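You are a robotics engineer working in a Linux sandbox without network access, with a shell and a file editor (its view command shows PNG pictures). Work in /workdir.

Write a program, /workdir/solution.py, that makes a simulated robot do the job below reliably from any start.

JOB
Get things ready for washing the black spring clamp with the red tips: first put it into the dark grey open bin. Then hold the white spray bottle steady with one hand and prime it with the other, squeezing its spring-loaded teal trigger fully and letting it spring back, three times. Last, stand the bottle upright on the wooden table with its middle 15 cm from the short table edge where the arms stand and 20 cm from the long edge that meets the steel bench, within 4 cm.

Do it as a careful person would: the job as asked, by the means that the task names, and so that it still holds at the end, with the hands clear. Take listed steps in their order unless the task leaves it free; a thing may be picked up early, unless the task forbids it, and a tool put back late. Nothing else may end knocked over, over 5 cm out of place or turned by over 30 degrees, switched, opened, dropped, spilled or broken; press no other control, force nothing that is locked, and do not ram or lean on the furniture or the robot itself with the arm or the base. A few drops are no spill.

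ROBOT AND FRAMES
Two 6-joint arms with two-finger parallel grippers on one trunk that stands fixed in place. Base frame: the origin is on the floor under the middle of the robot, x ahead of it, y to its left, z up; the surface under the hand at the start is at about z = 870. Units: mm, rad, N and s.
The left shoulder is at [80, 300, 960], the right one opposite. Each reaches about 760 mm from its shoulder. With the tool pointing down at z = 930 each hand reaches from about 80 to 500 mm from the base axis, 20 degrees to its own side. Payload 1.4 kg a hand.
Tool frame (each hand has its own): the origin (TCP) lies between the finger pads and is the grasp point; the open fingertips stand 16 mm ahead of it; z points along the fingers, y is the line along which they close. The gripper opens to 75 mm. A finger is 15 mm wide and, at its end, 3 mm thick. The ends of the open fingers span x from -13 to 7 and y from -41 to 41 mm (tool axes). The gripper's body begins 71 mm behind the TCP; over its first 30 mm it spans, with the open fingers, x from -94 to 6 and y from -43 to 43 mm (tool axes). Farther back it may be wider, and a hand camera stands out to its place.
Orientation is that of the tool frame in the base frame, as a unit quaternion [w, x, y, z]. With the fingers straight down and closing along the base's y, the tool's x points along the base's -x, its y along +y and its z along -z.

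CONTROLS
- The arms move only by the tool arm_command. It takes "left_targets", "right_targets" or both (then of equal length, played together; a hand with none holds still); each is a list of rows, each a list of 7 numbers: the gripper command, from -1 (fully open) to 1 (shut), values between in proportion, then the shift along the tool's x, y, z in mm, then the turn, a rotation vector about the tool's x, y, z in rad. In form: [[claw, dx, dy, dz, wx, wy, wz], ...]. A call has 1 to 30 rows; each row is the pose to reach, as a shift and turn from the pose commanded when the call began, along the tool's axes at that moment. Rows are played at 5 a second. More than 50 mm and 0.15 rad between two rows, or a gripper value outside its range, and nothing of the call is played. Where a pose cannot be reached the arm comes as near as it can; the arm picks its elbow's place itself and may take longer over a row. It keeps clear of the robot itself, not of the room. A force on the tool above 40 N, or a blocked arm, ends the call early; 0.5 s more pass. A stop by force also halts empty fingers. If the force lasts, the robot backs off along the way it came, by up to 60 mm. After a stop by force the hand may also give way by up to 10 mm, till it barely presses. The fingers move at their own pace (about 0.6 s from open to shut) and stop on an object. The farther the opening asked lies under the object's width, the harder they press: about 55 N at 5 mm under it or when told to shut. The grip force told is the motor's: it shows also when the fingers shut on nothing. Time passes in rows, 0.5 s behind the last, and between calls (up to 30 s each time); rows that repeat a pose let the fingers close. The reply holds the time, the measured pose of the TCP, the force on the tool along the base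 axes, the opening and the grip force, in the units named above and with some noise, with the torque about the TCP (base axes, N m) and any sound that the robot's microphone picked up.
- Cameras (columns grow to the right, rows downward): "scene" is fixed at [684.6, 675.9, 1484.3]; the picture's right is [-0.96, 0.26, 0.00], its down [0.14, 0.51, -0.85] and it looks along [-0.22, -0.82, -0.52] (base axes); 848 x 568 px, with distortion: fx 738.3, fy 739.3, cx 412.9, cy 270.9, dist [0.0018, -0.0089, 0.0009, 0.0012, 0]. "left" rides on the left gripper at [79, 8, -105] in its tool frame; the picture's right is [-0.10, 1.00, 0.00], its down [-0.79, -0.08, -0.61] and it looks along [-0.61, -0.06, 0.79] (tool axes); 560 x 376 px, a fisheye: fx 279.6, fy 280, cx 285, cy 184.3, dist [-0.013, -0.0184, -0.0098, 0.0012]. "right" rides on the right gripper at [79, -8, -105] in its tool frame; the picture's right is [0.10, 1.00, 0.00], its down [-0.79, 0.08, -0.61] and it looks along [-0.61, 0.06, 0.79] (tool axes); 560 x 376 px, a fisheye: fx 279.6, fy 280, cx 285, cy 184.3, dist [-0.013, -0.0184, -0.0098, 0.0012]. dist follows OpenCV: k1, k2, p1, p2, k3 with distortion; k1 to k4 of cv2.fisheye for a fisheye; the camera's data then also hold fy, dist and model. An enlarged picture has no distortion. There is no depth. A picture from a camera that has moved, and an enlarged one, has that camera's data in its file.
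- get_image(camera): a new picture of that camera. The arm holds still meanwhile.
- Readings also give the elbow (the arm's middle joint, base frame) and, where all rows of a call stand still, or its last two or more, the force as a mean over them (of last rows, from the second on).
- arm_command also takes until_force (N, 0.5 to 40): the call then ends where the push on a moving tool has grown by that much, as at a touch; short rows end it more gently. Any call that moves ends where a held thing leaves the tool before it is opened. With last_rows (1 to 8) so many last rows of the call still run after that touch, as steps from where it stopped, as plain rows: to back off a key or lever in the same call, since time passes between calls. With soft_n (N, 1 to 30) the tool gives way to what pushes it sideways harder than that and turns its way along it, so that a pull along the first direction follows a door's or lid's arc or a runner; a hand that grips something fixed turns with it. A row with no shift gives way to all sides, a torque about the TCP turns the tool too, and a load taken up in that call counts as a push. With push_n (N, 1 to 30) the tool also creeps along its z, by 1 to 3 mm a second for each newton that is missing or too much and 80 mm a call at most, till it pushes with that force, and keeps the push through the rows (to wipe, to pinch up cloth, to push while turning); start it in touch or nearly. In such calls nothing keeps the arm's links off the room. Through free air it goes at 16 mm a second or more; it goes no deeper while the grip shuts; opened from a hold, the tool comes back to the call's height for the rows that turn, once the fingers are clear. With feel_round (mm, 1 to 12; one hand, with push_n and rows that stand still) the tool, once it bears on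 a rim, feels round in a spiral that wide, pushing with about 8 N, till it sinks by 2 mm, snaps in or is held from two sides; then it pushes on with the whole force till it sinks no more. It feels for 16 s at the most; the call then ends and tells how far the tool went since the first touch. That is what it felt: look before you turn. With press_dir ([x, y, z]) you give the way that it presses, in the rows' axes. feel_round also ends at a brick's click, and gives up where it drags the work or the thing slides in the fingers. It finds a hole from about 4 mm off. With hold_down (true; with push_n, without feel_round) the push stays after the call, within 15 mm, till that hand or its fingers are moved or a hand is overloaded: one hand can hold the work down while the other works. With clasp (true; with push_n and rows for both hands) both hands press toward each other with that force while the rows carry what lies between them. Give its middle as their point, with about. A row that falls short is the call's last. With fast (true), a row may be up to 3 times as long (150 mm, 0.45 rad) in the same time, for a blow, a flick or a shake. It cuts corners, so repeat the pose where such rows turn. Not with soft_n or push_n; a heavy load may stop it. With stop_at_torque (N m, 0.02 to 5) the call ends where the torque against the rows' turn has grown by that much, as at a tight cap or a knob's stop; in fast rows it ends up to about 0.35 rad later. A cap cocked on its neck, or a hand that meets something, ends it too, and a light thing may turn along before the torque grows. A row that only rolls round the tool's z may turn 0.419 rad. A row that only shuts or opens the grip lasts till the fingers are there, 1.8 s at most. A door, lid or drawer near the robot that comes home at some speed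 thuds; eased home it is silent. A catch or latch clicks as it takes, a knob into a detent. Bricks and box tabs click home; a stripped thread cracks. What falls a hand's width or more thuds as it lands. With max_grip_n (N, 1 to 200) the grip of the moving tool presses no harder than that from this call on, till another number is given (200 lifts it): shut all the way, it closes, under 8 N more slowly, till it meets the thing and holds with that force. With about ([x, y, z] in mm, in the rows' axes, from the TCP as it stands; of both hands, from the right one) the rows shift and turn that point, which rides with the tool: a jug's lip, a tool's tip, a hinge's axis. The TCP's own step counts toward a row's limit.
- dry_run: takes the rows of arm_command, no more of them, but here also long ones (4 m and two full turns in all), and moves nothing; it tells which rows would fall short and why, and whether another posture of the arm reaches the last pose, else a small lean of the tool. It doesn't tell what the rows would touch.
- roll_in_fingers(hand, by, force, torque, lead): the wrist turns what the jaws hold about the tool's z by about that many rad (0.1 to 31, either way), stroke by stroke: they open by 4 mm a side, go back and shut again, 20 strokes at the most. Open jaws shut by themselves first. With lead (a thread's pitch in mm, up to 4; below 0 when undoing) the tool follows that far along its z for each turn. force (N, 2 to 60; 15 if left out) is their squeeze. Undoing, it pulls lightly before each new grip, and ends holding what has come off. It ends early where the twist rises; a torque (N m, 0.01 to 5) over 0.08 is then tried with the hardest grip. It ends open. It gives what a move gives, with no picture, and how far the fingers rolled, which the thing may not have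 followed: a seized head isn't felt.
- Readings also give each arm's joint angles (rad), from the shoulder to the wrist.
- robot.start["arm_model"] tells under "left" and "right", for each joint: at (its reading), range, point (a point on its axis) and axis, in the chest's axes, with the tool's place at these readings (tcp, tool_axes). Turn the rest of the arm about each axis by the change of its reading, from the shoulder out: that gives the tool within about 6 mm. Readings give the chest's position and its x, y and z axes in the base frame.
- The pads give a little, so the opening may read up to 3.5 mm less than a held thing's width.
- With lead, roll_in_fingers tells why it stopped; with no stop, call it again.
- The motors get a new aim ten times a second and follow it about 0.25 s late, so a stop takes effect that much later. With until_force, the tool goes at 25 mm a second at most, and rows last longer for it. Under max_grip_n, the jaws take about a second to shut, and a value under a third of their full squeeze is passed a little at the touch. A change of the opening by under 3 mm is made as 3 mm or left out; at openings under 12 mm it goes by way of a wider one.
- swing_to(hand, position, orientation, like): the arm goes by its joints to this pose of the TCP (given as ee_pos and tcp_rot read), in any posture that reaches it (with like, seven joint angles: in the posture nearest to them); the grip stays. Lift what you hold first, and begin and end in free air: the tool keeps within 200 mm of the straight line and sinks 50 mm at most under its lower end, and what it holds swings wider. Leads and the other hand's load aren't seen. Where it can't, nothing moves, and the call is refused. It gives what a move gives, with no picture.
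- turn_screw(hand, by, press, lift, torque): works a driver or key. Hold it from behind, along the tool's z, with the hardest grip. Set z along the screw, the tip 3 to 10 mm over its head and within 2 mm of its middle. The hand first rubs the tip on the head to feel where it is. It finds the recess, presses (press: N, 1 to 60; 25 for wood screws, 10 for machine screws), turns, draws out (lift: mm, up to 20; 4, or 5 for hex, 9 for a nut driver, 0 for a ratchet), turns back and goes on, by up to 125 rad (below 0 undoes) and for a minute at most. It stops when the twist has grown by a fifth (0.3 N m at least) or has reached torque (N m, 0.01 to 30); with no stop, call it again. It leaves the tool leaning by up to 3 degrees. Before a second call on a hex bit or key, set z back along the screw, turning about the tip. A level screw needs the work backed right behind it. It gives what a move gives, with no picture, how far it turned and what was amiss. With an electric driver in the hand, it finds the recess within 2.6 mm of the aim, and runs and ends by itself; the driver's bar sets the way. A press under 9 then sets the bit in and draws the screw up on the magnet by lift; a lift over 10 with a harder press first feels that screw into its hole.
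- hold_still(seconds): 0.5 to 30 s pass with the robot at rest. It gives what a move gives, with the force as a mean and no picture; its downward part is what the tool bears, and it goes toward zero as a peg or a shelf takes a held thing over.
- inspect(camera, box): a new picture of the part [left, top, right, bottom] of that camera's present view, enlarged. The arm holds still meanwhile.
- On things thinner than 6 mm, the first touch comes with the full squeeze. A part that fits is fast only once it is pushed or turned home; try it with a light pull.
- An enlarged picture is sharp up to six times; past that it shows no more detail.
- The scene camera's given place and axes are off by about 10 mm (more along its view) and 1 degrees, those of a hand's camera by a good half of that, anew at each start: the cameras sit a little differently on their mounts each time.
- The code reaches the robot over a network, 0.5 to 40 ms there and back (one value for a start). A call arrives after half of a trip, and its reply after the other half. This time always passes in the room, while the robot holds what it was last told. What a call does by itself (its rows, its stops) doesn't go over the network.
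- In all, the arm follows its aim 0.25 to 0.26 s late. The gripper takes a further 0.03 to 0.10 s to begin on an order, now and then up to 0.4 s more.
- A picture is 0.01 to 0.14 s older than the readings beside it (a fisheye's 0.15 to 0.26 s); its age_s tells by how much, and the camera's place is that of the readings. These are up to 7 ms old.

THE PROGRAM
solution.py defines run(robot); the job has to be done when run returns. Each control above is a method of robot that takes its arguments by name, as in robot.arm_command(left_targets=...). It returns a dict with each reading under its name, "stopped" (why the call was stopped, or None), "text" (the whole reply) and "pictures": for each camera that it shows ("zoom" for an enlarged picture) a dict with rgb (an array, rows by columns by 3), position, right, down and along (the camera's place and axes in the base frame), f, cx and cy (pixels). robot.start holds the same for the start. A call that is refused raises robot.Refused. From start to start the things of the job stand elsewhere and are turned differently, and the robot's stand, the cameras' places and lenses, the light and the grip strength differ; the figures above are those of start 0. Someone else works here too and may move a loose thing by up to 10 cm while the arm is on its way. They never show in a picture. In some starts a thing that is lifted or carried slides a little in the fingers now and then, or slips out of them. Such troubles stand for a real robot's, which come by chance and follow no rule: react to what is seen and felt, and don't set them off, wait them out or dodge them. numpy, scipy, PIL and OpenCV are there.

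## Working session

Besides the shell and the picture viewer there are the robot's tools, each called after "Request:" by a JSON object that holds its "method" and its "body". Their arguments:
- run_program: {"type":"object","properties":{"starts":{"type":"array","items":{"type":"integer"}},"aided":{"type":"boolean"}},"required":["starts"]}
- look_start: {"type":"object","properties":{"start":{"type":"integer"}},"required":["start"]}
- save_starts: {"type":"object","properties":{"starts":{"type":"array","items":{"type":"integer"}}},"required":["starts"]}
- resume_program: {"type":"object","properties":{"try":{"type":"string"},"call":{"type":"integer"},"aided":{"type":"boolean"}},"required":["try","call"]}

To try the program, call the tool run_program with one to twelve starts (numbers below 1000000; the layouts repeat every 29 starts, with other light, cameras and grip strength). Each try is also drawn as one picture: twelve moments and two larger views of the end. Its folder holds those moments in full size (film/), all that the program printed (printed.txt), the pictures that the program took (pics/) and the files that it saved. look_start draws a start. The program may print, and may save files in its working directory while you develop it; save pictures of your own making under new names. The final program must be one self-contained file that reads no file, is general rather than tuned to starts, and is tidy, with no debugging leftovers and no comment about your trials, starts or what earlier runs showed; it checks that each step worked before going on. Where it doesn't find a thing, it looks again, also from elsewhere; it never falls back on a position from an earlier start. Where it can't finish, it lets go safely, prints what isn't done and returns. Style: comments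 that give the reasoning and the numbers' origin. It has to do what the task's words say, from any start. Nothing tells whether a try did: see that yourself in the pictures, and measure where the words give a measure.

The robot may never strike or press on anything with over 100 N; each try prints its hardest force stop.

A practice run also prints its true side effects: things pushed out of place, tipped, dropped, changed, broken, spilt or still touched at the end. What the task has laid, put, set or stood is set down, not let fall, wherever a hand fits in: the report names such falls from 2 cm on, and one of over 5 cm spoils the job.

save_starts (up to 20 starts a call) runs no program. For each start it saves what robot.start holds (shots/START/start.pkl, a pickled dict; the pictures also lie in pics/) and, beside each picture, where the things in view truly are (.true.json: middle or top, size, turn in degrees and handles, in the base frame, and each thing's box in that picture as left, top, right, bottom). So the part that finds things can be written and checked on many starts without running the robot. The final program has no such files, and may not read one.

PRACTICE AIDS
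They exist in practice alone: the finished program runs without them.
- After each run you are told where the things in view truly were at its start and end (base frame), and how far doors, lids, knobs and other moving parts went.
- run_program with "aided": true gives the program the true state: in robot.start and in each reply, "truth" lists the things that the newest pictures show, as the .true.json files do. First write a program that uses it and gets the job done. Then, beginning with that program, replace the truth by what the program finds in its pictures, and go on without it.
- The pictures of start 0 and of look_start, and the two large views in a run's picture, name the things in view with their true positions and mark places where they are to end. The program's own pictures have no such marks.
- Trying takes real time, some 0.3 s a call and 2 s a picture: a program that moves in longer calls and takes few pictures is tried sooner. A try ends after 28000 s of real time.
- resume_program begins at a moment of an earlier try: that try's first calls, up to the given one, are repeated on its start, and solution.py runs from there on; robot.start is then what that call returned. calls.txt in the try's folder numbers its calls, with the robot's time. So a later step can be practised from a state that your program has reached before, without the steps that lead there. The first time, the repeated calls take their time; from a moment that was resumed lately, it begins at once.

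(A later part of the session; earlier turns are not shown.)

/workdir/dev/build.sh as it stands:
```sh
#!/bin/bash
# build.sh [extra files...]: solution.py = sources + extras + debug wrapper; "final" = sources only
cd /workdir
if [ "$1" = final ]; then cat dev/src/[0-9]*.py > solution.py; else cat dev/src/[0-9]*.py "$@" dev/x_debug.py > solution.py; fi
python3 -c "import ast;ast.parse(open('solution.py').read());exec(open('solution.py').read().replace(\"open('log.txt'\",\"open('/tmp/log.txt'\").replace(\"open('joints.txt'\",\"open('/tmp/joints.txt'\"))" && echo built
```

```bash
cd /workdir && cat dev/src/30_view.py dev/src/35_world.py dev/src/36_table.py dev/src/37_mount.py
```

```text
# ---------------------------------------------------------------- pictures

def ramp(value, zero, one):
    return np.clip((value - zero) / (one - zero), 0, 1).astype(np.float32)


def camera_pose(picture):
    """The camera's pose as the robot tells it: x right, y down, z along the view."""
    axes = np.column_stack([picture["right"], picture["down"], picture["along"]])
    return pose(Rotation.from_matrix(axes).as_matrix(), picture["position"])


def lookup(image, pixels):
    """Bilinear samples of an image at pixels (n, m, 2); 0 outside."""
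    pixels = np.clip(pixels, -9, 9999).astype(np.float32)
    return cv2.remap(image, pixels[..., 0], pixels[..., 1], cv2.INTER_LINEAR)


class View:
    """A picture from a camera that rides on a body whose pose is being estimated."""

    def __init__(self, picture, carrier, mount, wood=None):
        """wood: the table's colour in this camera's earlier pictures, for when too little of it shows."""
        self.picture, self.carrier, self.mount, self.wood = picture, carrier, mount, wood
        self.rgb = cv2.GaussianBlur(picture["rgb"].astype(np.float32), (0, 0), 0.7)
        self.f = picture["f"]
        self.maps = self.colour_maps()

    @property
    def camera(self):
        return self.carrier.T @ self.mount

    @property
    def eye(self):
        return self.camera[:3, 3]

    def project(self, points, camera=None):
        """Pixels of base-frame points, and whether they lie within the picture."""
        camera = self.camera if camera is None else camera
        p = self.picture
        x, y, z = np.moveaxis((points - camera[:3, 3]) @ camera[:3, :3], -1, 0)
        if p.get("model") == "fisheye":
            r = np.hypot(x, y) + 1e-9
            angle = np.arctan2(r, z)
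            valid = angle < 1.0  # the lens's image circle
            scale = angle * np.polyval([*p["dist"][::-1], 1], angle ** 2) / r
            x, y = x * scale, y * scale
        else:
            valid = z > 1
            x, y = x / np.maximum(z, 1), y / np.maximum(z, 1)
            if p.get("dist") is not None:
                k1, k2, p1, p2, k3 = p["dist"]
                r2 = np.minimum(x * x + y * y, 1.5)
                scale = 1 + r2 * (k1 + r2 * (k2 + r2 * k3))
                x, y = (x * scale + 2 * p1 * x * y + p2 * (r2 + 2 * x * x),
                        y * scale + p1 * (r2 + 2 * y * y) + 2 * p2 * x * y)
        u, v = p["f"] * x + p["cx"], p.get("fy", p["f"]) * y + p["cy"]
        rows, columns = self.rgb.shape[:2]
        return np.stack([u, v], -1), valid & (u > 1) & (v > 1) & (u < columns - 2) & (v < rows - 2)

    def colour_maps(self):
        """How much each pixel looks like each colour, 0 to 1. Light and colour cast vary, so darkness
        and paleness are judged against the table top in the same picture."""
        r, g, b = np.moveaxis(self.rgb, -1, 0)
        warmth, redness = (r - b) / (r + b + 10), (r - g) / (r + g + 10)
        grid = box(np.arange(480, 900, 8), np.arange(-400, 500, 8), [TABLE_Z])
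        pixels, seen = self.project(grid)
        rows, columns = pixels[seen, 1].astype(int), pixels[seen, 0].astype(int)
        woody = ((warmth > 0.1) & (redness > 0) & (redness < 0.24) & (r > 60))[rows, columns]
        samples = self.rgb[rows[woody], columns[woody]]
        # Dark things look brown in the light from the table, so only the brighter samples count.
        samples = samples[samples[:, 1] > 0.7 * np.percentile(np.r_[0, samples[:, 1]], 92)]
        if len(samples) > (30 if self.wood is None else 150):
            self.wood = np.median(samples, axis=0)
        wood = (160.0, 130.0, 100.0) if self.wood is None else self.wood
        bright = g / wood[1]
        tan = (r / wood[0] - 0.6 * b / wood[2]) / 0.4  # 1 on the table, 0.6 in its shadows, 0.2 on grey
        pale = (r / wood[0] - b / wood[2]) / (r / wood[0] + b / wood[2] + 0.05)  # 0 on the table
        red = ramp(redness, 0.25, 0.42)
        teal = ramp(-redness, 0.06, 0.22) * ramp(abs(g - b) / (g + b + 10), 0.25, 0.15)
        return {"red": red, "teal": teal,
                "dark": ramp(tan, 0.52, 0.26) * ramp(bright, 0.75, 0.55) * (1 - red) * (1 - teal),
                "white": ramp(pale, -0.07, -0.15) * ramp(bright, 0.5, 0.7) * (1 - teal),
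                "wood": ramp(pale, -0.16, -0.09) * ramp(bright, 0.4, 0.6) * (1 - red)}

    def read(self, colours, pixels):
        """Each row of pixels (n, m, 2), looked up in the map of its own colour."""
        out = np.zeros(pixels.shape[:2], np.float32)
        for colour in set(colours):
            out[colours == colour] = lookup(self.maps[colour], pixels[colours == colour])
        return out

    def edges(self, points, normals, colours, reach):
        """Look up to reach pixels either way along each normal for the place where the colour ends.
        Gives the offset (mm), the step's height (0: none found) and the size of a pixel (mm)."""
        pixel = np.linalg.norm(points - self.eye, axis=1) / self.f
        steps = np.arange(-reach - 3, reach + 4)
        pixels, seen = self.project(points[:, None] + (pixel[:, None] * steps)[..., None] * normals[:, None])
        profile = self.read(colours, pixels)
        n = 2 * reach + 1
        drop = sum(profile[:, k:k + n] - profile[:, 6 - k:6 - k + n] for k in range(3)) / 3
        drop *= seen[:, :n] & seen[:, 6:]
        best = np.argmax(drop * (1 - 0.4 * (steps[3:-3] / (reach + 1)) ** 2), axis=1)
        row = np.arange(len(points))
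        # The colour maps' thresholds would bias the place: take the middle of the raw change instead.
        change = np.linalg.norm(np.diff(lookup(self.rgb, pixels), axis=1), axis=2) ** 2
        window = best[:, None] + np.arange(1, 5)
        weight = change[row[:, None], window] + 1e-6
        place = np.sum(weight * (steps[window] + 0.5), 1) / weight.sum(1)
        return place * pixel, np.where(drop[row, best] > 0.3, drop[row, best], 0), pixel


# ---------------------------------------------------------------- what stands where

def spread(mm, degrees):
    """Covariance of a pose from its sigmas along and about the base's x, y, z."""
    return np.diag(np.r_[np.broadcast_to(mm, 3), np.radians(np.broadcast_to(degrees, 3))] ** 2)


STANDING = spread((30, 30, 0.2), (0.1, 0.1, 15))


class Body:
    def __init__(self, T, shape=None):
        self.T, self.shape = T, shape


class World:
    """Poses of the things, the scene camera and the hands, with their joint covariance.

    No camera's pose is told well enough to work by (the hands' are several degrees off), but the things'
    shapes are known and they stand on a level table. So each picture is used to fit the camera and the
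    things to each other: the models' outlines are pulled onto the colour edges, as in a Kalman filter."""

    def __init__(self):
        self.bodies, self.cov = {}, np.zeros((0, 0))
        self.screens = []  # the robot's parts, which hide things: (shape, body, pose on that body)

    def __getitem__(self, name):
        return self.bodies[name].T

    def __contains__(self, name):
        return name in self.bodies

    def slot(self, name):
        return 6 * list(self.bodies).index(name) + np.arange(6)

    def forget(self, name):
        if name in self:
            keep = np.setdiff1d(np.arange(len(self.cov)), self.slot(name))
            self.cov = self.cov[np.ix_(keep, keep)]
            del self.bodies[name]

    def put(self, name, body, cov):
        self.forget(name)
        self.bodies[name] = body
        self.cov = np.pad(self.cov, (0, 6))
        self.cov[-6:, -6:] = cov

    def loosen(self, name, cov):
        self.cov[np.ix_(self.slot(name), self.slot(name))] += cov

    def things(self):
        return [name for name, body in self.bodies.items() if body.shape is not None]

    def snapshot(self):
        return {name: (body, body.T) for name, body in self.bodies.items()}, self.cov.copy()

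    def restore(self, snapshot):
        self.bodies, self.cov = {name: body for name, (body, _) in snapshot[0].items()}, snapshot[1].copy()
        for body, T in snapshot[0].values():
            body.T = T

    def first_hit(self, eye, points, solids):
        """Range and colour of what the rays meet first. Any ray through the robot is unreadable."""
        depth, colour = np.full(len(points), np.inf), np.full(len(points), "", "U5")
        rays = points - eye
        rays /= np.linalg.norm(rays, axis=1, keepdims=True)
        for shape, T in solids:
            near = np.flatnonzero(np.linalg.norm(np.cross(rays, apply(T, shape.middle) - eye), axis=1) < shape.radius)
            if len(near):
                d, c = shape.cast(T, eye, points[near])
                d[np.isfinite(d) & (c == "robot")] = 0
                closer = d < depth[near]
                depth[near[closer]], colour[near[closer]] = d[closer], c[closer]
        return depth, colour

    def solids(self):
        things = [(self.bodies[name].shape, self[name]) for name in self.things()]
        return things + [(shape, body.T @ T) for shape, body, T in self.screens]

    def contour(self, view, name):
        """The part of a thing's outline that should show as a colour edge in this view."""
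        body, eye = self.bodies[name], view.eye
        pixel = np.linalg.norm(apply(body.T, body.shape.middle) - eye) / view.f
        points, normals, colours = body.shape.outline(body.T, eye, np.clip(2 * pixel, 2.0, 5.0))
        seen = view.project(points)[1]
        points, normals, colours = points[seen], normals[seen], colours[seen]
        solids = self.solids()
        outside = self.first_hit(eye, points + 2.5 * normals, solids)[1]
        depth, inside = self.first_hit(eye, points - 0.5 * normals, solids)
        own = body.shape.cast(body.T, eye, points - 0.5 * normals)[0]
        keep = (inside == colours) & (own <= depth) & (outside != colours) & (outside != "robot")
        return points[keep], normals[keep], colours[keep]

    def fit(self, view, names, reaches=(8, 6, 4, 3, 3)):
        """Update all poses from the named things' edges in one picture."""
        prior = np.linalg.inv(self.cov)
        moved = np.zeros(len(prior))
        carrier = self.slot(next(n for n, b in self.bodies.items() if b is view.carrier))
        information = prior
        for reach in reaches:
            rows = []
            for name in names:
                points, normals, colours = self.contour(view, name)
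                if len(points) < 6:
                    continue
                offset, height, pixel = view.edges(points, normals, colours, reach)
                J = np.zeros((len(points), len(prior)))
                for slot, T, sign in ((self.slot(name), self[name], 1), (carrier, view.carrier.T, -1)):
                    J[:, slot] = sign * np.c_[normals, np.cross(points - T[:3, 3], normals)]
                # Neighbouring samples share their errors: a thing counts as 30 samples at the most.
                sigma = np.hypot(0.6 * pixel, 0.5)
                weight = height / sigma ** 2 * min(0.5, 30 / len(points))
                rows.append(np.c_[offset, weight, np.maximum(sigma, 0.3 * reach * pixel), J])
            if not rows:
                break
            rows = np.vstack(rows)
            offset, weight, scale, J = rows[:, 0], rows[:, 1], rows[:, 2], rows[:, 3:]
            step = np.zeros(len(prior))
            for widen in (2, 1, 1):
                w = weight / (1 + ((offset - J @ step) / (widen * scale)) ** 2) ** 1.5
                information = prior + J.T @ (w[:, None] * J)
                step = np.linalg.solve(information, J.T @ (w * offset) - prior @ moved)
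            moved += step
            for body, change in zip(self.bodies.values(), step.reshape(-1, 6)):
                body.T = pose(from_rotvec(change[3:]) @ body.T[:3, :3], body.T[:3, 3] + change[:3])
        self.cov = np.linalg.inv(information)

    def align(self, view, names, side):
        """Turn a hand's camera, as far as its pose is in doubt, till the outlines of the named things lie
        roughly on their colours. This brings them within the reach of fit."""
        degrees = np.clip(2 * np.degrees(np.sqrt(self.cov.diagonal()[self.slot(side)[3:]].max())), 2.25, 6)
        parts = [self.contour(view, name) for name in names]
        parts = [[column[::1 + len(part[0]) // 50] for column in part] for part in parts if len(part[0]) > 10]
        if not parts:
            return
        points, normals, colours = (np.concatenate(column) for column in zip(*parts))
        pixel = np.linalg.norm(points - view.eye, axis=1, keepdims=True) / view.f
        maps = {colour: cv2.GaussianBlur(view.maps[colour], (0, 0), 2.0) for colour in set(colours)}
        swings = np.radians(0.75 * np.arange(-(degrees // 0.75), degrees // 0.75 + 1))
        turns = box(swings, swings, np.radians(np.linspace(-degrees, degrees, 7)))
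        camera, score = view.camera, -0.1 * np.sum(turns ** 2, 1) / np.radians(degrees) ** 2 * len(points) * 0.3
        for sign in (1, -1):
            local = apply(inverse(camera), points - sign * 4 * pixel * normals) @ from_rotvec(turns)
            pixels, seen = view.project(local, np.eye(4))
            for colour in maps:
                score += sign * np.sum((lookup(maps[colour], pixels[:, colours == colour]) - 0.5) * seen[:, colours == colour], 1)
        view.carrier.T = camera @ pose(from_rotvec(turns[score.argmax()]), (0, 0, 0)) @ inverse(view.mount)

    def support(self, view, name):
        """Share of a thing's visible outline that lies on a matching edge, and that outline's length in
        samples. The colours count alike, so that the small red or teal parts have their say."""
        points, normals, colours = self.contour(view, name)
        if len(points) < 6:
            return 0.0, len(points)
        offset, height, pixel = view.edges(points, normals, colours, 4)
        good = (height > 0) & (abs(offset) < np.maximum(1.5 * pixel, 2.0))
        # The same colour on both sides, as of the bottle before a white wall, says little either way.
        across = points[:, None] + np.multiply.outer(pixel, (-3, 3))[..., None] * normals[:, None]
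        say = np.where(~good & (view.read(colours, view.project(across)[0]).min(1) > 0.5), 0.3, 1)
        groups = [colours == colour for colour in set(colours)]
        shares = [good[g].sum() / say[g].sum() for g in groups]
        return np.average(shares, weights=[min(say[g].sum(), 15) for g in groups]), len(points)

    def search(self, view, shape, key, period, area):
        """Likely poses of a shape standing in area (x0, x1, y0, y1), best first: a grid over place and
        turn, scored by the right colour just inside the outline and not just outside it. key is a point
        of the shape and its colour, to skip hopeless places; period is the turn that leaves it alike."""
        eye, found = view.eye, []
        rows, columns = view.rgb.shape[:2]
        # Where other things or the robot cover the picture, there is no evidence either way.
        covered = np.zeros((rows, columns), np.uint8)
        for other, T in self.solids():
            for corners in other.corners:
                pixels, seen = view.project(apply(T, corners))
                if seen.any() and np.all(abs(pixels) < 4000):
                    cv2.fillConvexPoly(covered, cv2.convexHull(pixels.astype(np.int32)), 1)
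        free = 1 - cv2.dilate(covered, np.ones((3, 3), np.uint8)).astype(np.float32)
        pixel = np.linalg.norm(np.array([area[0], (area[2] + area[3]) / 2, TABLE_Z]) - eye) / view.f
        maps = {c: cv2.GaussianBlur((view.maps[c] - 0.5) * free, (0, 0), 1.5 / pixel) for c in set(shape.colours)}
        tile, step = 120.0, 6.0
        offsets = box(*[np.arange(step / 2 - tile / 2, tile / 2, step)] * 2, [0])
        for centre in box(np.arange(area[0] + tile / 2, area[1] + tile / 2, tile),
                          np.arange(area[2] + tile / 2, area[3] + tile / 2, tile), [TABLE_Z]):
            for yaw in np.arange(0, period - 0.01, np.radians(9)):
                T = pose(turn(2, yaw), centre)
                pixels, seen = view.project(apply(T, key[0]) + offsets)
                likely = offsets[seen & (lookup(maps[key[1]], pixels[None])[0] > -0.2)]
                if not len(likely):
                    continue
                points, normals, colours = shape.outline(T, eye, shape.radius / 10)
                depth, outside = shape.cast(T, eye, points + 4 * normals)
                rim = np.isinf(depth) | (outside != colours)
                rim &= shape.cast(T, eye, points - 0.5 * normals)[1] == colours
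                scores, weights = [], []
                for colour in set(colours[rim]):
                    X, N = points[rim & (colours == colour)], normals[rim & (colours == colour)]
                    inner, outer = (lookup(maps[colour], view.project(likely[:, None] + X + d * N)[0]) for d in (-3.5, 4))
                    # A wrong colour inside refutes a pose; the same colour outside may be a neighbour.
                    scores.append(np.mean(inner + np.minimum(inner, 0) - outer, 1))
                    weights.append(min(len(X), 12))
                if scores:
                    score = np.average(scores, axis=0, weights=weights)
                    found.append((score.max(), pose(T[:3, :3], centre + likely[score.argmax()])))
        distinct = []
        for score, T in sorted(found, key=lambda pair: -pair[0]):
            if score > 0.15 and all(gap(T, U)[0] > 15 or abs(wrap(yaw_of(T) - yaw_of(U), period)) > 0.4 for U in distinct):
                distinct.append(T)
                if len(distinct) == 4:
                    break
        return distinct

    def crowded(self, name):
        """Whether a thing's pose puts it into another thing, which means that it was mistaken."""
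        corners = np.vstack(self.bodies[name].shape.corners)
        core = apply(self[name], 0.7 * corners + 0.3 * corners.mean(0))
        return any(Shape([("", np.vstack(self.bodies[other].shape.corners))]).distance(self[other], core, 5).min() < -4
                   for other in self.things() if other != name and {name, other} != {"clamp", "bin"})

    def adopt(self, view, name, shape, candidates, cov=STANDING):
        """Fit each candidate pose and keep the best, if its outline is really there."""
        self.forget(name)
        before, best, best_score = self.snapshot(), None, 0.0
        enough = 0.75 if shape is BLOCK else 0.5  # any dark patch is a little like a block
        for T in candidates:
            self.put(name, Body(T, shape), cov)
            self.fit(view, [name], (8, 6, 6, 4, 3, 3))
            share, count = self.support(view, name)
            if share > enough and count >= 20 and share * count ** 0.3 > best_score and not self.crowded(name):
                best, best_score = self.snapshot(), share * count ** 0.3
            self.restore(before)
        if best:
            self.restore(best)
        return best is not None


# How each thing is looked for: shape, a telltale point with its colour, and its turn of symmetry.
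# In this order the big and plain things come first and explain what they hide of the others.
THINGS = {"bottle": (BOTTLE, ((0, 0, 216), "teal"), 2 * np.pi),
          "bin": (BIN, ((0, 0, 40), "dark"), np.pi),
          "tub": (TUB, ((0, 0, 25), "red"), np.pi),
          "block1": (BLOCK, ((0, 0, 30), "dark"), 2 * np.pi),
          "block2": (BLOCK, ((0, 0, 30), "dark"), 2 * np.pi),
          "clamp": (CLAMP, ((0, 53, 14), "red"), 2 * np.pi)}
WORK_AREA = (440, 920, -480, 480)  # all that the arms can get near



def table_corner(world, view):
    """Pose of the table's corner between the short edge and the bench edge (x and y point onto the table)
    in a picture from above it, and how clear the fainter of the two edges is, 0 to 1."""
    cell, thickness, found = 2.0, 18.0, []
    xs, ys = np.arange(340, 900, cell), np.arange(-640, 60, cell)

    def mean(image, axis, first, last):
        """Mean of the cells from first to last mm further along an axis."""
        steps = np.arange(round(first / cell), round(last / cell) + 1)
        return np.mean([np.roll(image, -step, axis) for step in steps], axis=0)

    for yaw in np.radians(np.arange(-4, 4.1, 1)):  # the robot stands about square to the table
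        grid = box(xs, ys, [TABLE_Z]) @ turn(2, yaw).T
        pixels, seen = view.project(grid)
        seen[seen] = np.isinf(world.first_hit(view.eye, grid[seen], world.solids())[0])
        pixels, seen = pixels.reshape(len(xs), -1, 2), seen.reshape(len(xs), -1)
        light, wood = np.log(lookup(view.rgb[..., 1], pixels) + 10), lookup(view.maps["wood"], pixels) * seen
        drops = [ramp(mean(light, axis, 2, 4) - mean(light, axis, -4, -2), 0.04, 0.5) * (mean(seen, axis, -6, 6) == 1)
                 for axis in (0, 1)]
        # At the short edge it gets darker twice: onto the board's side, and under the board.
        height = view.eye[2] - TABLE_Z
        lower = np.round((xs - (xs - view.eye[0]) * thickness / (height + thickness) - xs[0]) / cell).astype(int)
        short = mean(wood, 0, 4, 60) * (drops[0] + drops[0][np.maximum(lower, 0)]) / 2
        # Beyond the bench edge no wood follows, as it does beyond the slots in the top.
        long = mean(wood, 1, 4, 30) * mean(seen - wood, 1, -60, -10) * drops[1]
        short, long = mean(short, 1, 0, 240), mean(long, 0, 0, 240)
        i, j = np.unravel_index(np.argmax((short + long)[:-130, :-130]), short.shape - np.array(130))
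        found.append((short[i, j] + long[i, j], min(short[i, j], long[i, j]), pose(turn(2, yaw), grid[i * len(ys) + j])))
    _, clarity, corner = max(found, key=lambda entry: entry[0])
    return corner, clarity


def red_in_bin(world, view):
    """Whether something red shows through the bin's opening. The clamp's tips are 15 by 16 mm."""
    cell = 1.5
    opening = box(*[np.arange(BIN_WALL + 3 - half, half - BIN_WALL - 3, cell) for half in BIN_HALF], [BIN_HEIGHT])
    pixels, seen = view.project(apply(world["bin"], opening))
    return np.sum((lookup(view.maps["red"], pixels[None])[0] > 0.5) & seen) * cell ** 2 > 30


def true_mount(picture, mount):
    """Where a hand's camera really sits, from the open fingers' outline in its picture, and the share of
    that outline which was found. The told place is off by about 5 mm, too much for the trigger."""
    camera = Body(mount)
    view = View(picture, camera, np.eye(4))
    fingers = Shape([("robot", part) for part in finger_parts(FULL_OPENING, range(len(FINGER)), blade=3)])
    # The fingers' own grey, from spots that lie on them wherever the camera sits.
    spots = [(x, side * y, z) for side in (-1, 1) for x, y, z in ((3, 52, -45), (3, 50, -35), (3, 54, -50), (0, 45, -30))]
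    grey = np.median(lookup(view.rgb, view.project(np.array(spots, float))[0][None])[0], axis=0)
    r, g, b = np.moveaxis(view.rgb, -1, 0)
    warmer = (r - b) / (r + b + 10) - (grey[0] - grey[2]) / (grey[0] + grey[2] + 10)
    view.maps["robot"] = ramp(g / grey[1], 2.1, 1.4) * ramp(warmer, 0.24, 0.12)
    prior, moved = np.linalg.inv(spread((5, 3.5, 5), 0.5)), np.zeros(6)
    for reach in (26, 22, 18, 14, 10, 8, 6, 4, 3, 3):
        points, normals, colours = fingers.outline(np.eye(4), view.eye, 1.5)
        keep = np.isinf(fingers.cast(np.eye(4), view.eye, points + 1.2 * normals)[0])
        keep &= np.where(points[:, 0] > -10, points[:, 2] > -60, points[:, 2] > -30)  # the rest is hidden
        points, normals = points[keep], normals[keep]
        offset, height, _ = view.edges(points, normals, colours[keep], reach)
        J = -np.c_[normals, np.cross(points - view.eye, normals)]
        weight = 0.6 * height / (1 + (offset / max(0.5, 0.16 * reach)) ** 2) ** 1.5
        step = np.linalg.solve(prior + J.T @ (weight[:, None] * J), J.T @ (weight * offset) - prior @ moved)
        moved += step
        camera.T = pose(from_rotvec(step[3:]) @ camera.T[:3, :3], camera.T[:3, 3] + step[:3])
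    return camera.T, np.mean((height > 0) & (abs(offset) < 0.7))
```

```bash
cd /workdir && cat dev/x_debug.py dev/lg.sh dev/ed.py dev/t_drag.py dev/t_plan.py; ls dev
```

```text
# ---- dev-only logging
import pickle,traceback,time as _time
from PIL import Image as _Im
_log=open('log.txt','w');_n=[0];_last=[None]
def L(*a): _log.write(' '.join(map(str,a))+'\n');_log.flush()
def _f(T): return '[%.0f %.0f %.0f|%s]'%(*T[:3,3],' '.join('%.0f'%v for v in np.degrees(Rotation.from_matrix(T[:3,:3]).as_euler('ZYX'))))
def _d(A,B): return '%s %s'%((B[:3,3]-A[:3,3]).round(1),np.degrees(rotvec(B[:3,:3]@A[:3,:3].T)).round(1))
def _overlay(W,view,tag):
    sc=1.5 if view.rgb.shape[1]<700 else 1
    im=cv2.resize(view.picture['rgb'],None,fx=sc,fy=sc,interpolation=cv2.INTER_CUBIC).copy()
    for n in W.things():
        X,N,C=W.contour(view,n)
        if not len(X): continue
        o,h,px=view.edges(X,N,C,4);uv=view.project(X)[0]
        for p,g in zip(uv,(h>0)&(abs(o)<np.maximum(1.5*px,2))): cv2.circle(im,tuple(((p+.5)*sc*8-4).astype(int)),7,(0,255,0) if g else (255,0,255),-1,cv2.LINE_AA,3)
    if sc>1: im=im[::-1,::-1].copy()
    _n[0]+=1;cv2.putText(im,'%d %s'%(_n[0],tag),(5,22),0,.8,(255,255,0),2);_Im.fromarray(im).save('ov%02d.jpg'%_n[0],quality=85);return _n[0]
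def _wrap(cls,name,after=None,before=None):
    f=getattr(cls,name)
    def g(self,*a,**k):
        b=before(self,*a,**k) if before else None
        r=f(self,*a,**k)
        if after: after(self,r,b,*a,**k)
        return r
    setattr(cls,name,g)
_fit=World.fit
def _fit2(self,view,*a,**k): _last[0]=(self,view);return _fit(self,view,*a,**k)
World.fit=_fit2
def _look(s,r,b,hand=None,target=None):
    v,sh=r;W=s.world;n=_overlay(W,v,hand.side if hand else 'scene')
    L(' look',n,hand.side if hand else 'scene',target,' '.join('%s%s %.0f/%d'%(k[:2],'' if k in sh else '?',100*x[0],x[1]) for k in W.things() for x in [W.support(v,k)] if x[1]),('err '+_d(hand.read,hand.T)) if hand else '',_f(W[target]) if target in W else '')
    for k in W.things():
        if k not in b or gap(b[k],W[k])[0]>8: L('   NEW',k,_f(W[k]))
_wrap(Sight,'look',_look,lambda s,*a,**k:{n:s.world[n] for n in s.world.things()})
_wrap(Sight,'look_at_load',lambda s,r,b,h:L(' load',_overlay(*_last[0],'load'),r if not isinstance(r,float) else round(r,2),_d(h.T@b,h.T@h.load[1]),'w',h.width,_f(h.T@h.load[1])),lambda s,h:h.load[1])
_wrap(Arm,'follow',lambda s,r,b,path,*a,**k:L('  ',s.side[0],'#%d'%_calls[0],'move %.0f'%gap(b,s.read)[0],_f(s.T),'miss',_d(s.kin.forward(np.array(path[-1])),s.read),'F',np.round(_reply[0][s.side+'_force']),'w',s.width),lambda s,*a,**k:s.read)
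_wrap(Arm,'grip',lambda s,r,b,*a,**k:L('  ',s.side[0],'#%d'%_calls[0],'grip',np.round(a),'w',s.width,'gf',_reply[0][s.side+'_grip_force'],'shift',_d(b,s.read),'R',_reply[0]['right_ee_pos']),lambda s,*a,**k:s.read)
_wrap(Planner,'pinch',lambda s,r,b,*a:L(' pinch %.0f'%r[0],_f(r[1]),r[3][:2],np.degrees(r[3][2][:3]).round()))
_wrap(Planner,'release',lambda s,r,b,h,*a:L(' release %.0f fall %.0f'%(r[0],apply(r[1]@h.load[1],CLAMP.middle)[2]-TABLE_Z-11.5),_f(r[1]),r[3][:3].round(),np.degrees(r[3][3:]).round()))
_wrap(Planner,'head_grip',lambda s,r,b,*a:L(' head %.0f'%r[0],_f(r[1]),r[3].round(2)))
_wrap(Planner,'squeeze',lambda s,r,b,*a:L(' squeeze %.0f'%r[0],_f(r[1]),r[3].round(2)))
_wrap(Planner,'priming_spot',lambda s,r,b,*a:L(' spot %.0f'%r[0],_f(r[1])))
_wrap(Planner,'last_spot',lambda s,r,b,*a:L(' last %.0f'%r[0],_f(r[1])))
_wrap(Hand,'hop',lambda s,r,b,T,*a:L('   r #%d hop %.0f'%(_calls[0],gap(b,s.T)[0]),_f(s.T),'miss',_d(T,s.T),'w',s.width),lambda s,*a:s.T)
_jl=open('joints.txt','w')
def _jlog(s,r,b,path,*a,**k):
    P=np.vstack([b,path]);d=P[-1]-P[int(len(P)*.8)];print_=_jl.write
    _jl.write(' '.join('%.3f'%v for v in np.r_[s.side=='left',s.weight,s.T[2,3],np.degrees(np.r_[P[-1]-P[0],d,s.q-P[-1],s.aim-s.q,P[-1]])])+'\n');_jl.flush()
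_wrap(Arm,'follow',_jlog,lambda s,*a,**k:s.q)
_tc=table_corner
def table_corner(w,v):
    r=_tc(w,v);L(' corner',_f(r[0]),round(r[1],2));return r
_rb=red_in_bin
def red_in_bin(w,v):
    r=_rb(w,v);L(' red',r);return r
_print=print
def print(*a): L('>>>',*a);_print(*a)
for _m in [m for m in vars(Job) if m[0]!='_' and m not in('travel','see','clear_of_all','close_in','look_from','check_bottle','check_clamp','park','set_back','reach_for_bottle','leave_bottle','take_bottle') and callable(vars(Job)[m])]:
    _wrap(Job,_m,None,lambda s,*a,_m=_m,**k:L(_m.upper()))
_calls=[0];_reply=[None]
class _Robot:
    def __init__(s,r): s._r=r
    def __getattr__(s,n):
        f=getattr(s._r,n)
        if not callable(f) or n=='Refused': return f
        def g(**k):
            r=f(**k);_calls[0]+=1
            if 'left_force' in r: _reply[0]=r
            if r.get('stopped'): L('   STOPPED',r['stopped'])
            for line in r.get('text','').splitlines():
                if 'sound' in line or 'heard' in line or 'short' in line: L('   TEXT',line[:200],{k:v for k,v in r.items() if 'click' in str(v) and k!='text'})
            for t in r.get('truth') or []:
                if t['name'] in('spring clamp','spray bottle'): L('     truth',t['name'],[v for k,v in t.items() if k in('centre','yaw','tilt')])
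            return r
        return g
_run=run
def run(robot):
    try: _run(_Robot(robot))
    except Exception: L(traceback.format_exc()[-900:]);print('EXC',traceback.format_exc()[-200:])
    L('cpu %.0f'%_time.process_time())
#!/bin/bash
# compact log: truth lines only when they change
awk '/truth/{k=$2 $3; if(last[k]==$0) next; last[k]=$0} /^LEAVE_BOTTLE/{next} {print}' runs/$1/log.txt | sed 's/ R \[[^]]*\]//; s/  */ /g' | cut -c1-${2:-170}
def sub(f,a,b):
    f='/workdir/dev/src/'+f;s=open(f).read();assert s.count(a)==1,(f,a,s.count(a));open(f,'w').write(s.replace(a,b))
exec(open('/workdir/dev/t_plan.py').read().split("if __name__")[0])
fm=lambda T:(*T[:2,3].round().astype(int).tolist(),int(np.degrees(yaw_of(T))))
def sim(L,P,W):
    for i in range(5):
        t=time.time();p=min((P.pinch_at(L,s,w) for s in range(4) for w in(-1,1)),key=lambda p:p.cost)
        print('  ',fm(W['clamp']),'pinch %.0f'%p.cost,p.choice[:2],deg(p.choice[2][:3]),'%.0fs'%(time.time()-t),flush=True)
        if p.cost<EASY: return
        t=time.time();along,goal=P.drag_goal(L);d=P.drag(along,goal,L);way=(apply(d.choice[1],np.array([3,0,16.]))-apply(d.pose,np.array([3,0,16.])))
        print('     drag along %.0f goal'%along,goal[:2].round(),'cost %.0f share %.2f'%(d.cost,d.choice[0][0]),deg(d.choice[0][1:]),way[:2].round(),'%.0fs'%(time.time()-t))
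        if d.cost>FEASIBLE: return
        W.bodies['clamp'].T=P.dragged(np.array([along]),.85*way[:1],.85*way[1:2])[0]
if __name__=='__main__':
  for s in map(int,sys.argv[1:]):
    L,R,P,W,tr=setup(s);print(s);sim(L,P,W)
exec(open('/workdir/dev/lib.py').read())
class Fake:
    def __init__(s,st): s.start=st
def setq(h,q): h.q=np.array(q);h.read=h.kin.forward(q)
def setup(s,cache={}):
    if not cache:
        r=Fake(start(0));cache['h']=Hand(r,'left'),Hand(r,'right');cache['P']=Planner(None,cache['h'])
    L,R=cache['h'];P=cache['P'];W=P.world=World();tr=truth(s)
    for n in THINGS: W.put(n,Body(tr[n],THINGS[n][0]),STANDING)
    for h,y in((L,300),(R,-300)): h.load=None;h.width=75;setq(h,h.solve(pose(aimed(0,1.3),[410,y,1030]))[0])
    return L,R,P,W,tr
deg=lambda a:np.degrees(a).round().astype(int)
if __name__=='__main__':
  for s in map(int,sys.argv[2:]):
    L,R,P,W,tr=setup(s);o=f'{s:2d} '
    if 'c' in sys.argv[1]:
        t=time.time();c,T,op,ch=P.pinch(L);o+=f'pinch {c:.0f} site{ch[0]} {deg(ch[2])} reach {L.solve(T)[1]:.0f} room {P.room(T[None],op,P.obstacles(L,["clamp"]))[0]:.0f} {time.time()-t:.1f}s | '
        G=inverse(T)@W['clamp'];W.forget('clamp');L.load=(CLAMP,G)
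        t=time.time();c,T,f,ch=P.release(L,op-14);o+=f'rel {c:.0f} fall {f:.0f} h {ch[2]:.0f} {deg(ch[3:])} reach {L.solve(T)[1]:.0f} room {P.room(T[None],op-14,P.obstacles(L))[0]:.0f} {time.time()-t:.1f}s | ';L.load=None
    if 'b' in sys.argv[1]:
        W.forget('clamp');t=time.time();c,T,ch=P.head_grip(R);o+=f'grip {c:.0f} {deg(ch[:2])} {ch[2]:.0f} reach {R.solve(T)[1]:.0f} {time.time()-t:.1f}s | '
        setq(R,R.solve(T)[0]);R.width=22;R.load=(BOTTLE,inverse(pose(aimed(np.pi,ch[1]),[ch[2],0,254])@shift(5,0,-5)));W.forget('bottle');goal=apply(tr['table'],np.array([150,200,0.]))
        t=time.time();c,S,dip=P.priming_spot(R,L,tr['table'],goal);o+=f'spot {c:.0f} {(S-tr["table"])[:2,3].round()} {deg(wrap(yaw_of(S)-np.pi))} dip {deg(dip)} {time.time()-t:.1f}s last {deg(wrap(yaw_of(P.last_spot(R,tr["table"],goal))-np.pi))}'
    print(o,flush=True)
build.sh
cal.py
ed.py
fitfinger.py
fitshape.py
handviews.py
lg.sh
lib.py
mont.py
proto.py
src
src_v1
t_drag.py
t_hand.py
t_joints.py
t_lay.py
t_map14.py
t_map14b.py
t_maps.py
t_plan.py
t_scene.py
t_sites.py
t_table.py
u.py
x_debug.py
x_fall.py
x_lift.py
x_model.py
x_table.py
```

```bash
cd /workdir && dev/build.sh
```

```text
built
```

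Request:
{"method": "run_program", "body": {"starts": [6,1,2,8], "aided": true}}

```text
start 6: the program ran to its end; ended at 211 s after 86 calls; force stops 0; side effects: none; picture: runs/032_start6/film.png
truly, at the start (base frame, mm): spring clamp middle [749.0, 220.0, 879.0], turned 80.0 degrees; parts bin middle [705.0, 44.0, 910.0], turned 99.0 degrees; spray bottle middle [668.0, -120.0, 1005.0], turned 0.0 degrees; spray bottle trigger middle [631.0, -120.0, 1095.0], turned to -0.0 degrees (shut 0.0, open 20.0); work table middle [2000.0, 140.0, 435.0], turned 0.0 degrees; hold-down block middle [618.0, 225.0, 900.0], turned 10.0 degrees; routing jig middle [570.0, 555.0, 895.0], turned -2.0 degrees; hold-down block middle [808.0, 310.0, 900.0], turned 170.0 degrees; wood screw middle [812.0, -235.0, 873.0], turned 30.0 degrees; hex nut middle [820.0, -270.0, 874.0], turned 20.0 degrees; hex nut middle [817.0, -200.0, 874.0], turned 0.0 degrees
truly, at the end (base frame, mm): spring clamp middle [701.0, 41.0, 883.0], turned 100.0 degrees; parts bin middle [702.0, 43.0, 910.0], turned 99.0 degrees; spray bottle middle [596.0, -196.0, 1005.0], turned -2.0 degrees; spray bottle trigger middle [560.0, -195.0, 1095.0], turned to -0.0 degrees (shut 0.0, open 20.0); work table middle [2000.0, 140.0, 435.0], turned 0.0 degrees; hold-down block middle [618.0, 225.0, 900.0], turned 10.0 degrees; routing jig middle [570.0, 555.0, 895.0], turned -2.0 degrees; hold-down block middle [808.0, 310.0, 900.0], turned 170.0 degrees; hex key middle [819.0, -336.0, 872.0], turned 0.0 degrees; wood screw middle [812.0, -235.0, 873.0], turned 30.0 degrees; hex nut middle [820.0, -270.0, 874.0], turned 20.0 degrees; hex nut middle [817.0, -200.0, 874.0], turned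 0.0 degrees
truly, parts that move: spray bottle trigger turns from 0 (shut) to 20 (open) degrees: -0 at the start, -0 to 20 on the way, -0 at the end
Done: the clamp is in the bin, and the bottle is primed and stands in its place.

start 1: the program ran to its end; ended at 293 s after 119 calls; force stops 0; side effects: none; picture: runs/032_start1/film.png
truly, at the start (base frame, mm): spring clamp middle [691.0, 160.0, 879.0], turned 80.0 degrees; parts bin middle [625.0, 18.0, 910.0], turned -92.0 degrees; spray bottle middle [668.0, -120.0, 1005.0], turned 0.0 degrees; spray bottle trigger middle [631.0, -120.0, 1095.0], turned to -0.0 degrees (shut 0.0, open 20.0); work table middle [2000.0, 140.0, 435.0], turned 0.0 degrees; hold-down block middle [560.0, 165.0, 900.0], turned 10.0 degrees; routing jig middle [570.0, 555.0, 895.0], turned -2.0 degrees; hold-down block middle [750.0, 250.0, 900.0], turned 170.0 degrees; hex key middle [819.0, -336.0, 872.0], turned 0.0 degrees; wood screw middle [812.0, -235.0, 873.0], turned 30.0 degrees; parts tub middle [795.0, 140.0, 895.0], turned 3.0 degrees; hex nut middle [820.0, -270.0, 874.0], turned 20.0 degrees; hex nut middle [817.0, -200.0, 874.0], turned 0.0 degrees; wood screw middle [825.0, -360.0, 873.0], turned 4.0 degrees
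truly, at the end (base frame, mm): spring clamp middle [645.0, 13.0, 883.0], turned 3.0 degrees; parts bin middle [624.0, 18.0, 910.0], turned -92.0 degrees; spray bottle middle [594.0, -197.0, 1005.0], turned -4.0 degrees; spray bottle trigger middle [557.0, -195.0, 1095.0], turned to -0.0 degrees (shut 0.0, open 20.0); work table middle [2000.0, 140.0, 435.0], turned 0.0 degrees; hold-down block middle [560.0, 165.0, 900.0], turned 10.0 degrees; routing jig middle [570.0, 555.0, 895.0], turned -2.0 degrees; hold-down block middle [750.0, 250.0, 900.0], turned 170.0 degrees; hex key middle [819.0, -336.0, 872.0], turned 0.0 degrees; wood screw middle [812.0, -235.0, 873.0], turned 30.0 degrees; hex nut middle [820.0, -270.0, 874.0], turned 20.0 degrees; parts tub middle [800.0, 138.0, 895.0], turned 0.0 degrees; hex nut middle [817.0, -200.0, 874.0], turned 0.0 degrees
truly, parts that move: spray bottle trigger turns from 0 (shut) to 20 (open) degrees: -0 at the start, -0 to 20 on the way, -0 at the end
Trouble: the left hand does not see the bottle.
Done: the clamp is in the bin, and the bottle is primed and stands in its place.

start 2: the program ran to its end; ended at 212 s after 85 calls; force stops 0; side effects: none; picture: runs/032_start2/film.png
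truly, at the start (base frame, mm): spring clamp middle [739.0, 220.0, 879.0], turned 80.0 degrees; parts bin middle [655.0, 3.0, 910.0], turned 5.0 degrees; spray bottle middle [668.0, -120.0, 1005.0], turned 0.0 degrees; spray bottle trigger middle [631.0, -120.0, 1095.0], turned to -0.0 degrees (shut 0.0, open 20.0); work table middle [2000.0, 140.0, 435.0], turned 0.0 degrees; hold-down block middle [608.0, 225.0, 900.0], turned 10.0 degrees; routing jig middle [570.0, 555.0, 895.0], turned -2.0 degrees; hold-down block middle [798.0, 310.0, 900.0], turned 170.0 degrees; hex key middle [819.0, -336.0, 872.0], turned 0.0 degrees; wood screw middle [812.0, -235.0, 873.0], turned 30.0 degrees; hex nut middle [820.0, -270.0, 874.0], turned 20.0 degrees; hex nut middle [817.0, -200.0, 874.0], turned 0.0 degrees; wood screw middle [825.0, -360.0, 873.0], turned 4.0 degrees
truly, at the end (base frame, mm): spring clamp middle [653.0, -5.0, 883.0], turned 89.0 degrees; parts bin middle [655.0, 3.0, 910.0], turned 5.0 degrees; spray bottle middle [597.0, -203.0, 1005.0], turned 1.0 degrees; spray bottle trigger middle [560.0, -203.0, 1095.0], turned to -0.0 degrees (shut 0.0, open 20.0); work table middle [2000.0, 140.0, 435.0], turned 0.0 degrees; hold-down block middle [608.0, 225.0, 900.0], turned 10.0 degrees; routing jig middle [570.0, 555.0, 895.0], turned -2.0 degrees; hold-down block middle [798.0, 310.0, 900.0], turned 170.0 degrees; hex key middle [819.0, -336.0, 872.0], turned 0.0 degrees; wood screw middle [812.0, -235.0, 873.0], turned 30.0 degrees; hex nut middle [820.0, -270.0, 874.0], turned 20.0 degrees; hex nut middle [817.0, -200.0, 874.0], turned 0.0 degrees
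truly, parts that move: spray bottle trigger turns from 0 (shut) to 20 (open) degrees: -0 at the start, -0 to 20 on the way, -0 at the end
Done: the clamp is in the bin, and the bottle is primed and stands in its place.

start 8: the program ran to its end; ended at 212 s after 85 calls; force stops 0; side effects: none; picture: runs/032_start8/film.png
truly, at the start (base frame, mm): spring clamp middle [720.0, 220.0, 879.0], turned 80.0 degrees; parts bin middle [533.0, 10.0, 910.0], turned -82.0 degrees; spray bottle middle [668.0, -120.0, 1005.0], turned 0.0 degrees; spray bottle trigger middle [631.0, -120.0, 1095.0], turned to -0.0 degrees (shut 0.0, open 20.0); work table middle [2000.0, 140.0, 435.0], turned 0.0 degrees; hold-down block middle [589.0, 225.0, 900.0], turned 10.0 degrees; routing jig middle [570.0, 555.0, 895.0], turned -2.0 degrees; hold-down block middle [779.0, 310.0, 900.0], turned 170.0 degrees; parts tub middle [824.0, 200.0, 895.0], turned 3.0 degrees
truly, at the end (base frame, mm): spring clamp middle [524.0, 4.0, 883.0], turned 1.0 degrees; parts bin middle [533.0, 10.0, 910.0], turned -82.0 degrees; spray bottle middle [609.0, -197.0, 1005.0], turned 0.0 degrees; spray bottle trigger middle [572.0, -197.0, 1095.0], turned to -0.0 degrees (shut 0.0, open 20.0); work table middle [2000.0, 140.0, 435.0], turned 0.0 degrees; hold-down block middle [589.0, 225.0, 900.0], turned 10.0 degrees; routing jig middle [570.0, 555.0, 895.0], turned -2.0 degrees; hold-down block middle [779.0, 310.0, 900.0], turned 170.0 degrees; hex key middle [819.0, -336.0, 872.0], turned 0.0 degrees; hex nut middle [820.0, -270.0, 874.0], turned 20.0 degrees; parts tub middle [828.0, 198.0, 895.0], turned 1.0 degrees
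truly, parts that move: spray bottle trigger turns from 0 (shut) to 20 (open) degrees: -0 at the start, -0 to 20 on the way, -0 at the end
Done: the clamp is in the bin, and the bottle is primed and stands in its place.
```

```bash
cd /workdir && dev/lg.sh 032_start1 150 | sed -n '/^PRIME_BOTTLE/,$p' | head -90
```

```text
PRIME_BOTTLE
 l #39 move 376 [410 300 1030|180 16 180] miss [-0.1 -0. -0.2] [ 0.1 -0.1 -0. ] F [3. 0. 1.] w 0.0
 head 4 [666 -127 1120|-180 77 180] [0. 0.22 0. ]
 r #40 move 267 [577 -127 1144|179 78 179] miss [-1.2 -0.3 3.2] [ 0.2 -0.4 -0.4] F [5. 2. 2.] w 0.0
 r #41 grip [75.] w 75.0 gf 0.0 shift [0. 0.1 0.1] [0.1 0. 0.1]
 look 13 right bottle bo 64/177 err [-8.4 -5.6 12.1] [ 1.9 -5. 0.8] [672 -127 870|179 -0 -0]
 head 4 [666 -127 1120|179 78 180] [-0. 0.22 0. ]
 r #43 move 65 [628 -126 1126|-179 77 -179] miss [ 0.2 0.2 -2.6] [-0.3 0.5 0.3] F [-5. -1. -3.] w 75.0
 look 14 right bottle bo 78/202 tu? 80/10 err [-6.8 -4.1 13.6] [ 1.5 -3.9 1.7] [670 -127 870|-180 -0 0]
 head 4 [664 -127 1121|-180 75 -180] [-0. 0.26 0. ]
 r #45 move 36 [664 -126 1121|180 75 179] miss [-0.1 0.7 0.5] [0.3 0.1 0.1] F [-8. -3. -3.] w 75.0
 truth spray bottle [[668.0, -121.0, 1005.0], 0.0, 0]
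 r #46 grip [ 0 10] w 23.9 gf 9.8 shift [ 0.9 -1. -2.4] [-0.3 0.2 -0. ]
 truth spray bottle [[668.0, -121.0, 1005.0], -1.0, 0]
 r #47 grip [ 0 200] w 23.9 gf 52.1 shift [0.1 0. 0.1] [-0.1 0.2 0.2]
 spot 3 [540 -162 870|-169 0 0]
CARRY_BOTTLE
 truth spray bottle [[530.0, -158.0, 1006.0], 10.0, 1]
 r #48 hop 140 [531 -165 1117|-167 74 -178] miss [-4.4 -1.6 -1.8] [-0.7 1.1 0.2] w 23.9
 truth spray bottle [[528.0, -161.0, 1005.0], 10.0, 0]
 r #49 grip [75.] w 74.8 gf 0.0 shift [ 4. 1. -3.] [ 0.2 -0.3 0.1]
 truth spray bottle [[528.0, -160.0, 1005.0], 10.0, 0]
 r #50 move 92 [448 -181 1141|-167 74 -178] miss [-1.7 -0.4 2.7] [-0.1 -0.3 -0.1] F [2. 0. 0.] w 74.8
 look 15 right bottle bi 92/36 tu 94/48 bl 100/40 bo 77/211 err [-10.2 -4.6 15.7] [ 2.2 -3.2 0.3] [527 -167 870|-170 0 0]
 head 0 [521 -168 1122|-170 61 -180] [0. 0.5 0. ]
 r #52 move 18 [444 -180 1162|-170 61 180] miss [ 1. 0.9 -2.7] [0.1 0.1 0.1] F [-2. -1. -2.] w 74.8
 look 16 right bottle bi 96/104 tu 88/60 bl? 93/24 bl 97/60 bo 88/211 err [-7.4 -5.7 13.4] [ 2.5 -3.1 0.7] [530 -169 870|-170 0 -0]
 head 0 [523 -170 1122|-170 61 180] [0. 0.5 0. ]
 r #54 move 50 [490 -176 1142|-170 62 -180] miss [1.1 0.3 1. ] [-0.1 -0.2 0. ] F [-2. -0. -1.] w 74.8
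 look 17 right bottle bi 97/96 tu 91/67 bl? 100/7 bl 96/60 bo 86/195 err [-6.5 -6.2 13.3] [ 2.3 -3.2 0.7] [530 -169 870|-170 0 -0]
 head 0 [524 -171 1122|-170 61 180] [0. 0.5 0. ]
 r #56 move 39 [522 -170 1120|-170 61 -180] miss [-1.4 0.5 -2. ] [-0.2 0.4 -0.3] F [-4. 0. -1.] w 74.8
 r #57 grip [ 0 10] w 23.9 gf 10.5 shift [ 2. -0.8 0.7] [ 0.1 -0.2 0.6]
 r #58 grip [ 0 200] w 23.9 gf 52.4 shift [0. 0.3 0. ] [0. 0. 0.]
 squeeze 0 [514 -166 1068|-80 78 0] [-0.21]
 l #60 move 418 [504 -109 1054|-82 78 -2] miss [ 0.1 -0.5 -1.3] [0. 0.5 0.2] F [0. 0. 2.] w 0.0
 l #61 grip [75.] w 74.8 gf 0.0 shift [-1. 0. 0.6] [-0.3 -0.2 -0.2]
 look 18 left bottle bo? 2/179 err [ -7.8 -14.4 0.5] [-0.9 1.9 -3.9] [530 -169 870|-170 0 -0]
 look 19 scene bottle bi 97/388 tu 79/262 bl 100/127 bl 98/43 bo 87/139 [531 -170 870|-169 0 0]
 squeeze 0 [515 -167 1068|-79 78 0] [-0.21]
 l #64 move 32 [509 -140 1061|-78 78 1] miss [ 0. -1. -0.3] [-0. -0.2 0. ] F [-5. 4. 0.] w 74.8
 look 20 left bottle bo? 4/165 err [ -7.6 -14.5 0.4] [-0.9 1.9 -3.9] [531 -170 870|-169 0 0]
 look 21 scene bottle bi 97/385 tu 78/263 bl 100/127 bl 98/43 bo 73/90 [532 -171 870|-167 0 0]
 squeeze 0 [515 -168 1068|-77 78 0] [-0.21]
>>> Trouble: the left hand does not see the bottle.
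RECOVER
 r #67 grip [75.] w 74.8 gf 0.1 shift [ 0.1 -0.1 0.1] [-0. 0.1 0. ]
 r #68 move 92 [446 -186 1167|-170 62 -180] miss [-0.9 -0.6 2.4] [ 0.1 -0.5 -0.1] F [3. 0. 1.] w 74.8
 look 22 scene None bi 97/385 tu 78/262 bl 100/127 bl 98/43 bo 58/156 
 l #71 move 451 [409 301 1033|-180 16 -180] miss [-1.2 1.5 2.8] [-0. -0.1 0.2] F [-1. -1. -2.] w 74.8
 r #72 move 186 [410 -300 1029|180 15 180] miss [-0.1 0.2 -0.6] [ 0.1 0.2 -0. ] F [-4. 0. -1.] w 74.8
 look 23 scene None bi 95/387 tu 77/264 bl 100/127 bl 98/43 bo 76/297 
PRIME_BOTTLE
 l #74 move 6 [412 300 1027|180 15 180] miss [ 1.6 -0.2 -2.5] [ 0. 0.1 -0.1] F [1. 1. 2.] w 74.8
 head 0 [525 -171 1122|-169 61 -180] [0. 0.5 0. ]
 r #75 move 185 [447 -185 1163|-169 61 -180] miss [ 0.3 0.6 -1.9] [-0.2 0.1 -0.2] F [-0. -1. 1.] w 74.8
 look 24 right bottle bi 98/98 tu 93/60 bl? 94/22 bl 98/60 bo 91/205 err [-7.3 -5.1 13.9] [ 2.3 -3.3 0.3] [531 -168 870|-171 0 0]
 head 0 [524 -169 1122|-171 61 -180] [0. 0.5 0. ]
 r #77 move 50 [489 -173 1138|-170 61 180] miss [-0.6 1.5 -2.8] [0.1 0.2 0.4] F [-4. -1. -2.] w 74.8
 look 25 right bottle bi 96/100 tu 94/63 bl? 100/10 bl 97/57 bo 82/194 err [-8.1 -3.9 13.4] [ 2.3 -3.1 0.4] [529 -168 870|-170 0 0]
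 head 0 [522 -169 1122|-170 61 -180] [0. 0.5 0. ]
 r #79 move 38 [521 -170 1121|-170 61 -180] miss [-0.7 -0.6 -1. ] [-0.1 0.1 0.1] F [-5. 0. -2.] w 74.8
 r #80 grip [ 0 10] w 23.9 gf 11.3 shift [3. 1.3 3.1] [ 0.3 -0.5 0.5]
 r #81 grip [ 0 200] w 23.9 gf 52.7 shift [ 0. 0. -0.1] [0. 0. 0.]
 spot 1 [537 -167 870|-173 0 0]
CARRY_BOTTLE
 truth spray bottle [[536.0, -162.0, 1006.0], 8.0, 2]
 r #82 hop 11 [535 -166 1126|-171 61 -179] miss [-7. -2.8 1.7] [-0.7 1.2 -0.1] w 23.9
 truth spray bottle [[533.0, -163.0, 1005.0], 8.0, 0]
 r #83 grip [75.] w 75.0 gf 0.0 shift [ 5. 2. -2.4] [ 0.3 -0.4 -0.1]
 truth spray bottle [[533.0, -164.0, 1005.0], 8.0, 0]
 r #84 move 92 [462 -176 1171|-172 62 180] miss [ 0.3 -0.6 3.9] [ 0.3 -1.2 -0.1] F [3. 1. 3.] w 75.0
 look 26 right bottle bi 99/83 tu 97/86 bl? 0/5 bl 98/61 bo 86/162 err [-7.2 -5.5 14.5] [ 2.3 -3.1 0.3] [537 -172 870|-172 0 -0]
 head 0 [530 -173 1122|-172 61 180] [0. 0.5 0. ]
 r #86 move 15 [451 -184 1168|-172 62 180] miss [-0.7 -0.9 3.3] [ 0.2 -0.2 0.2] F [2. 3. 3.] w 75.0
 look 27 right bottle bi 98/92 tu 89/65 bl? 92/13 bl 100/60 bo 84/193 err [-7.7 -4.5 14.2] [ 2.4 -3.2 0.6] [536 -173 870|-172 0 -0]
 head 0 [529 -174 1122|-172 61 180] [0. 0.5 0. ]
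 r #88 move 54 [496 -177 1139|-172 61 -180] miss [ 1.1 0.9 -2.6] [-0.1 0.5 0.2] F [-5. -2. -2.] w 75.0
 look 28 right bottle bi 95/100 tu 92/64 bl 96/57 bo 81/209 err [-7.7 -4.9 12.9] [ 2.3 -3.2 0.5] [534 -173 870|-173 0 -0]
 head 0 [527 -173 1122|-173 61 180] [0. 0.5 0. ]
 r #90 move 37 [529 -173 1122|-172 62 -180] miss [1.6 0.3 0.4] [-0. -0.2 0.2] F [-0. 1. 1.] w 75.0
 r #91 grip [ 0 10] w 23.9 gf 10.1 shift [0. 0.5 0. ] [0.1 0. 0.2]
 r #92 grip [ 0 200] w 23.9 gf 52.5 shift [ 0.1 -0.2 0. ] [0. 0. 0.]
 squeeze 0 [518 -169 1068|-83 78 0] [-0.21]
 l #94 move 421 [509 -111 1056|-85 78 -2] miss [-1.1 -0.7 0.4] [-0.1 0.4 -0.4] F [-1. 0. 2.] w 74.8
 look 29 left bottle bo 76/202 err [ 4.9 -14.4 -10.6] [1.2 4.3 2.5] [533 -174 870|-171 0 -0]
 squeeze 0 [517 -171 1068|-81 78 0] [-0.21]
 l #96 move 35 [512 -142 1062|-80 78 1] miss [-0.2 -0.1 -0. ] [-0.1 -0.1 -0.3] F [-4. 3. 0.] w 74.8
 look 30 left bottle bo 69/175 err [ 6.1 -15.1 -12.7] [2.1 4.3 4.1] [534 -176 870|-169 0 -0]
 squeeze 0 [518 -173 1068|-79 78 0] [-0.21]
```

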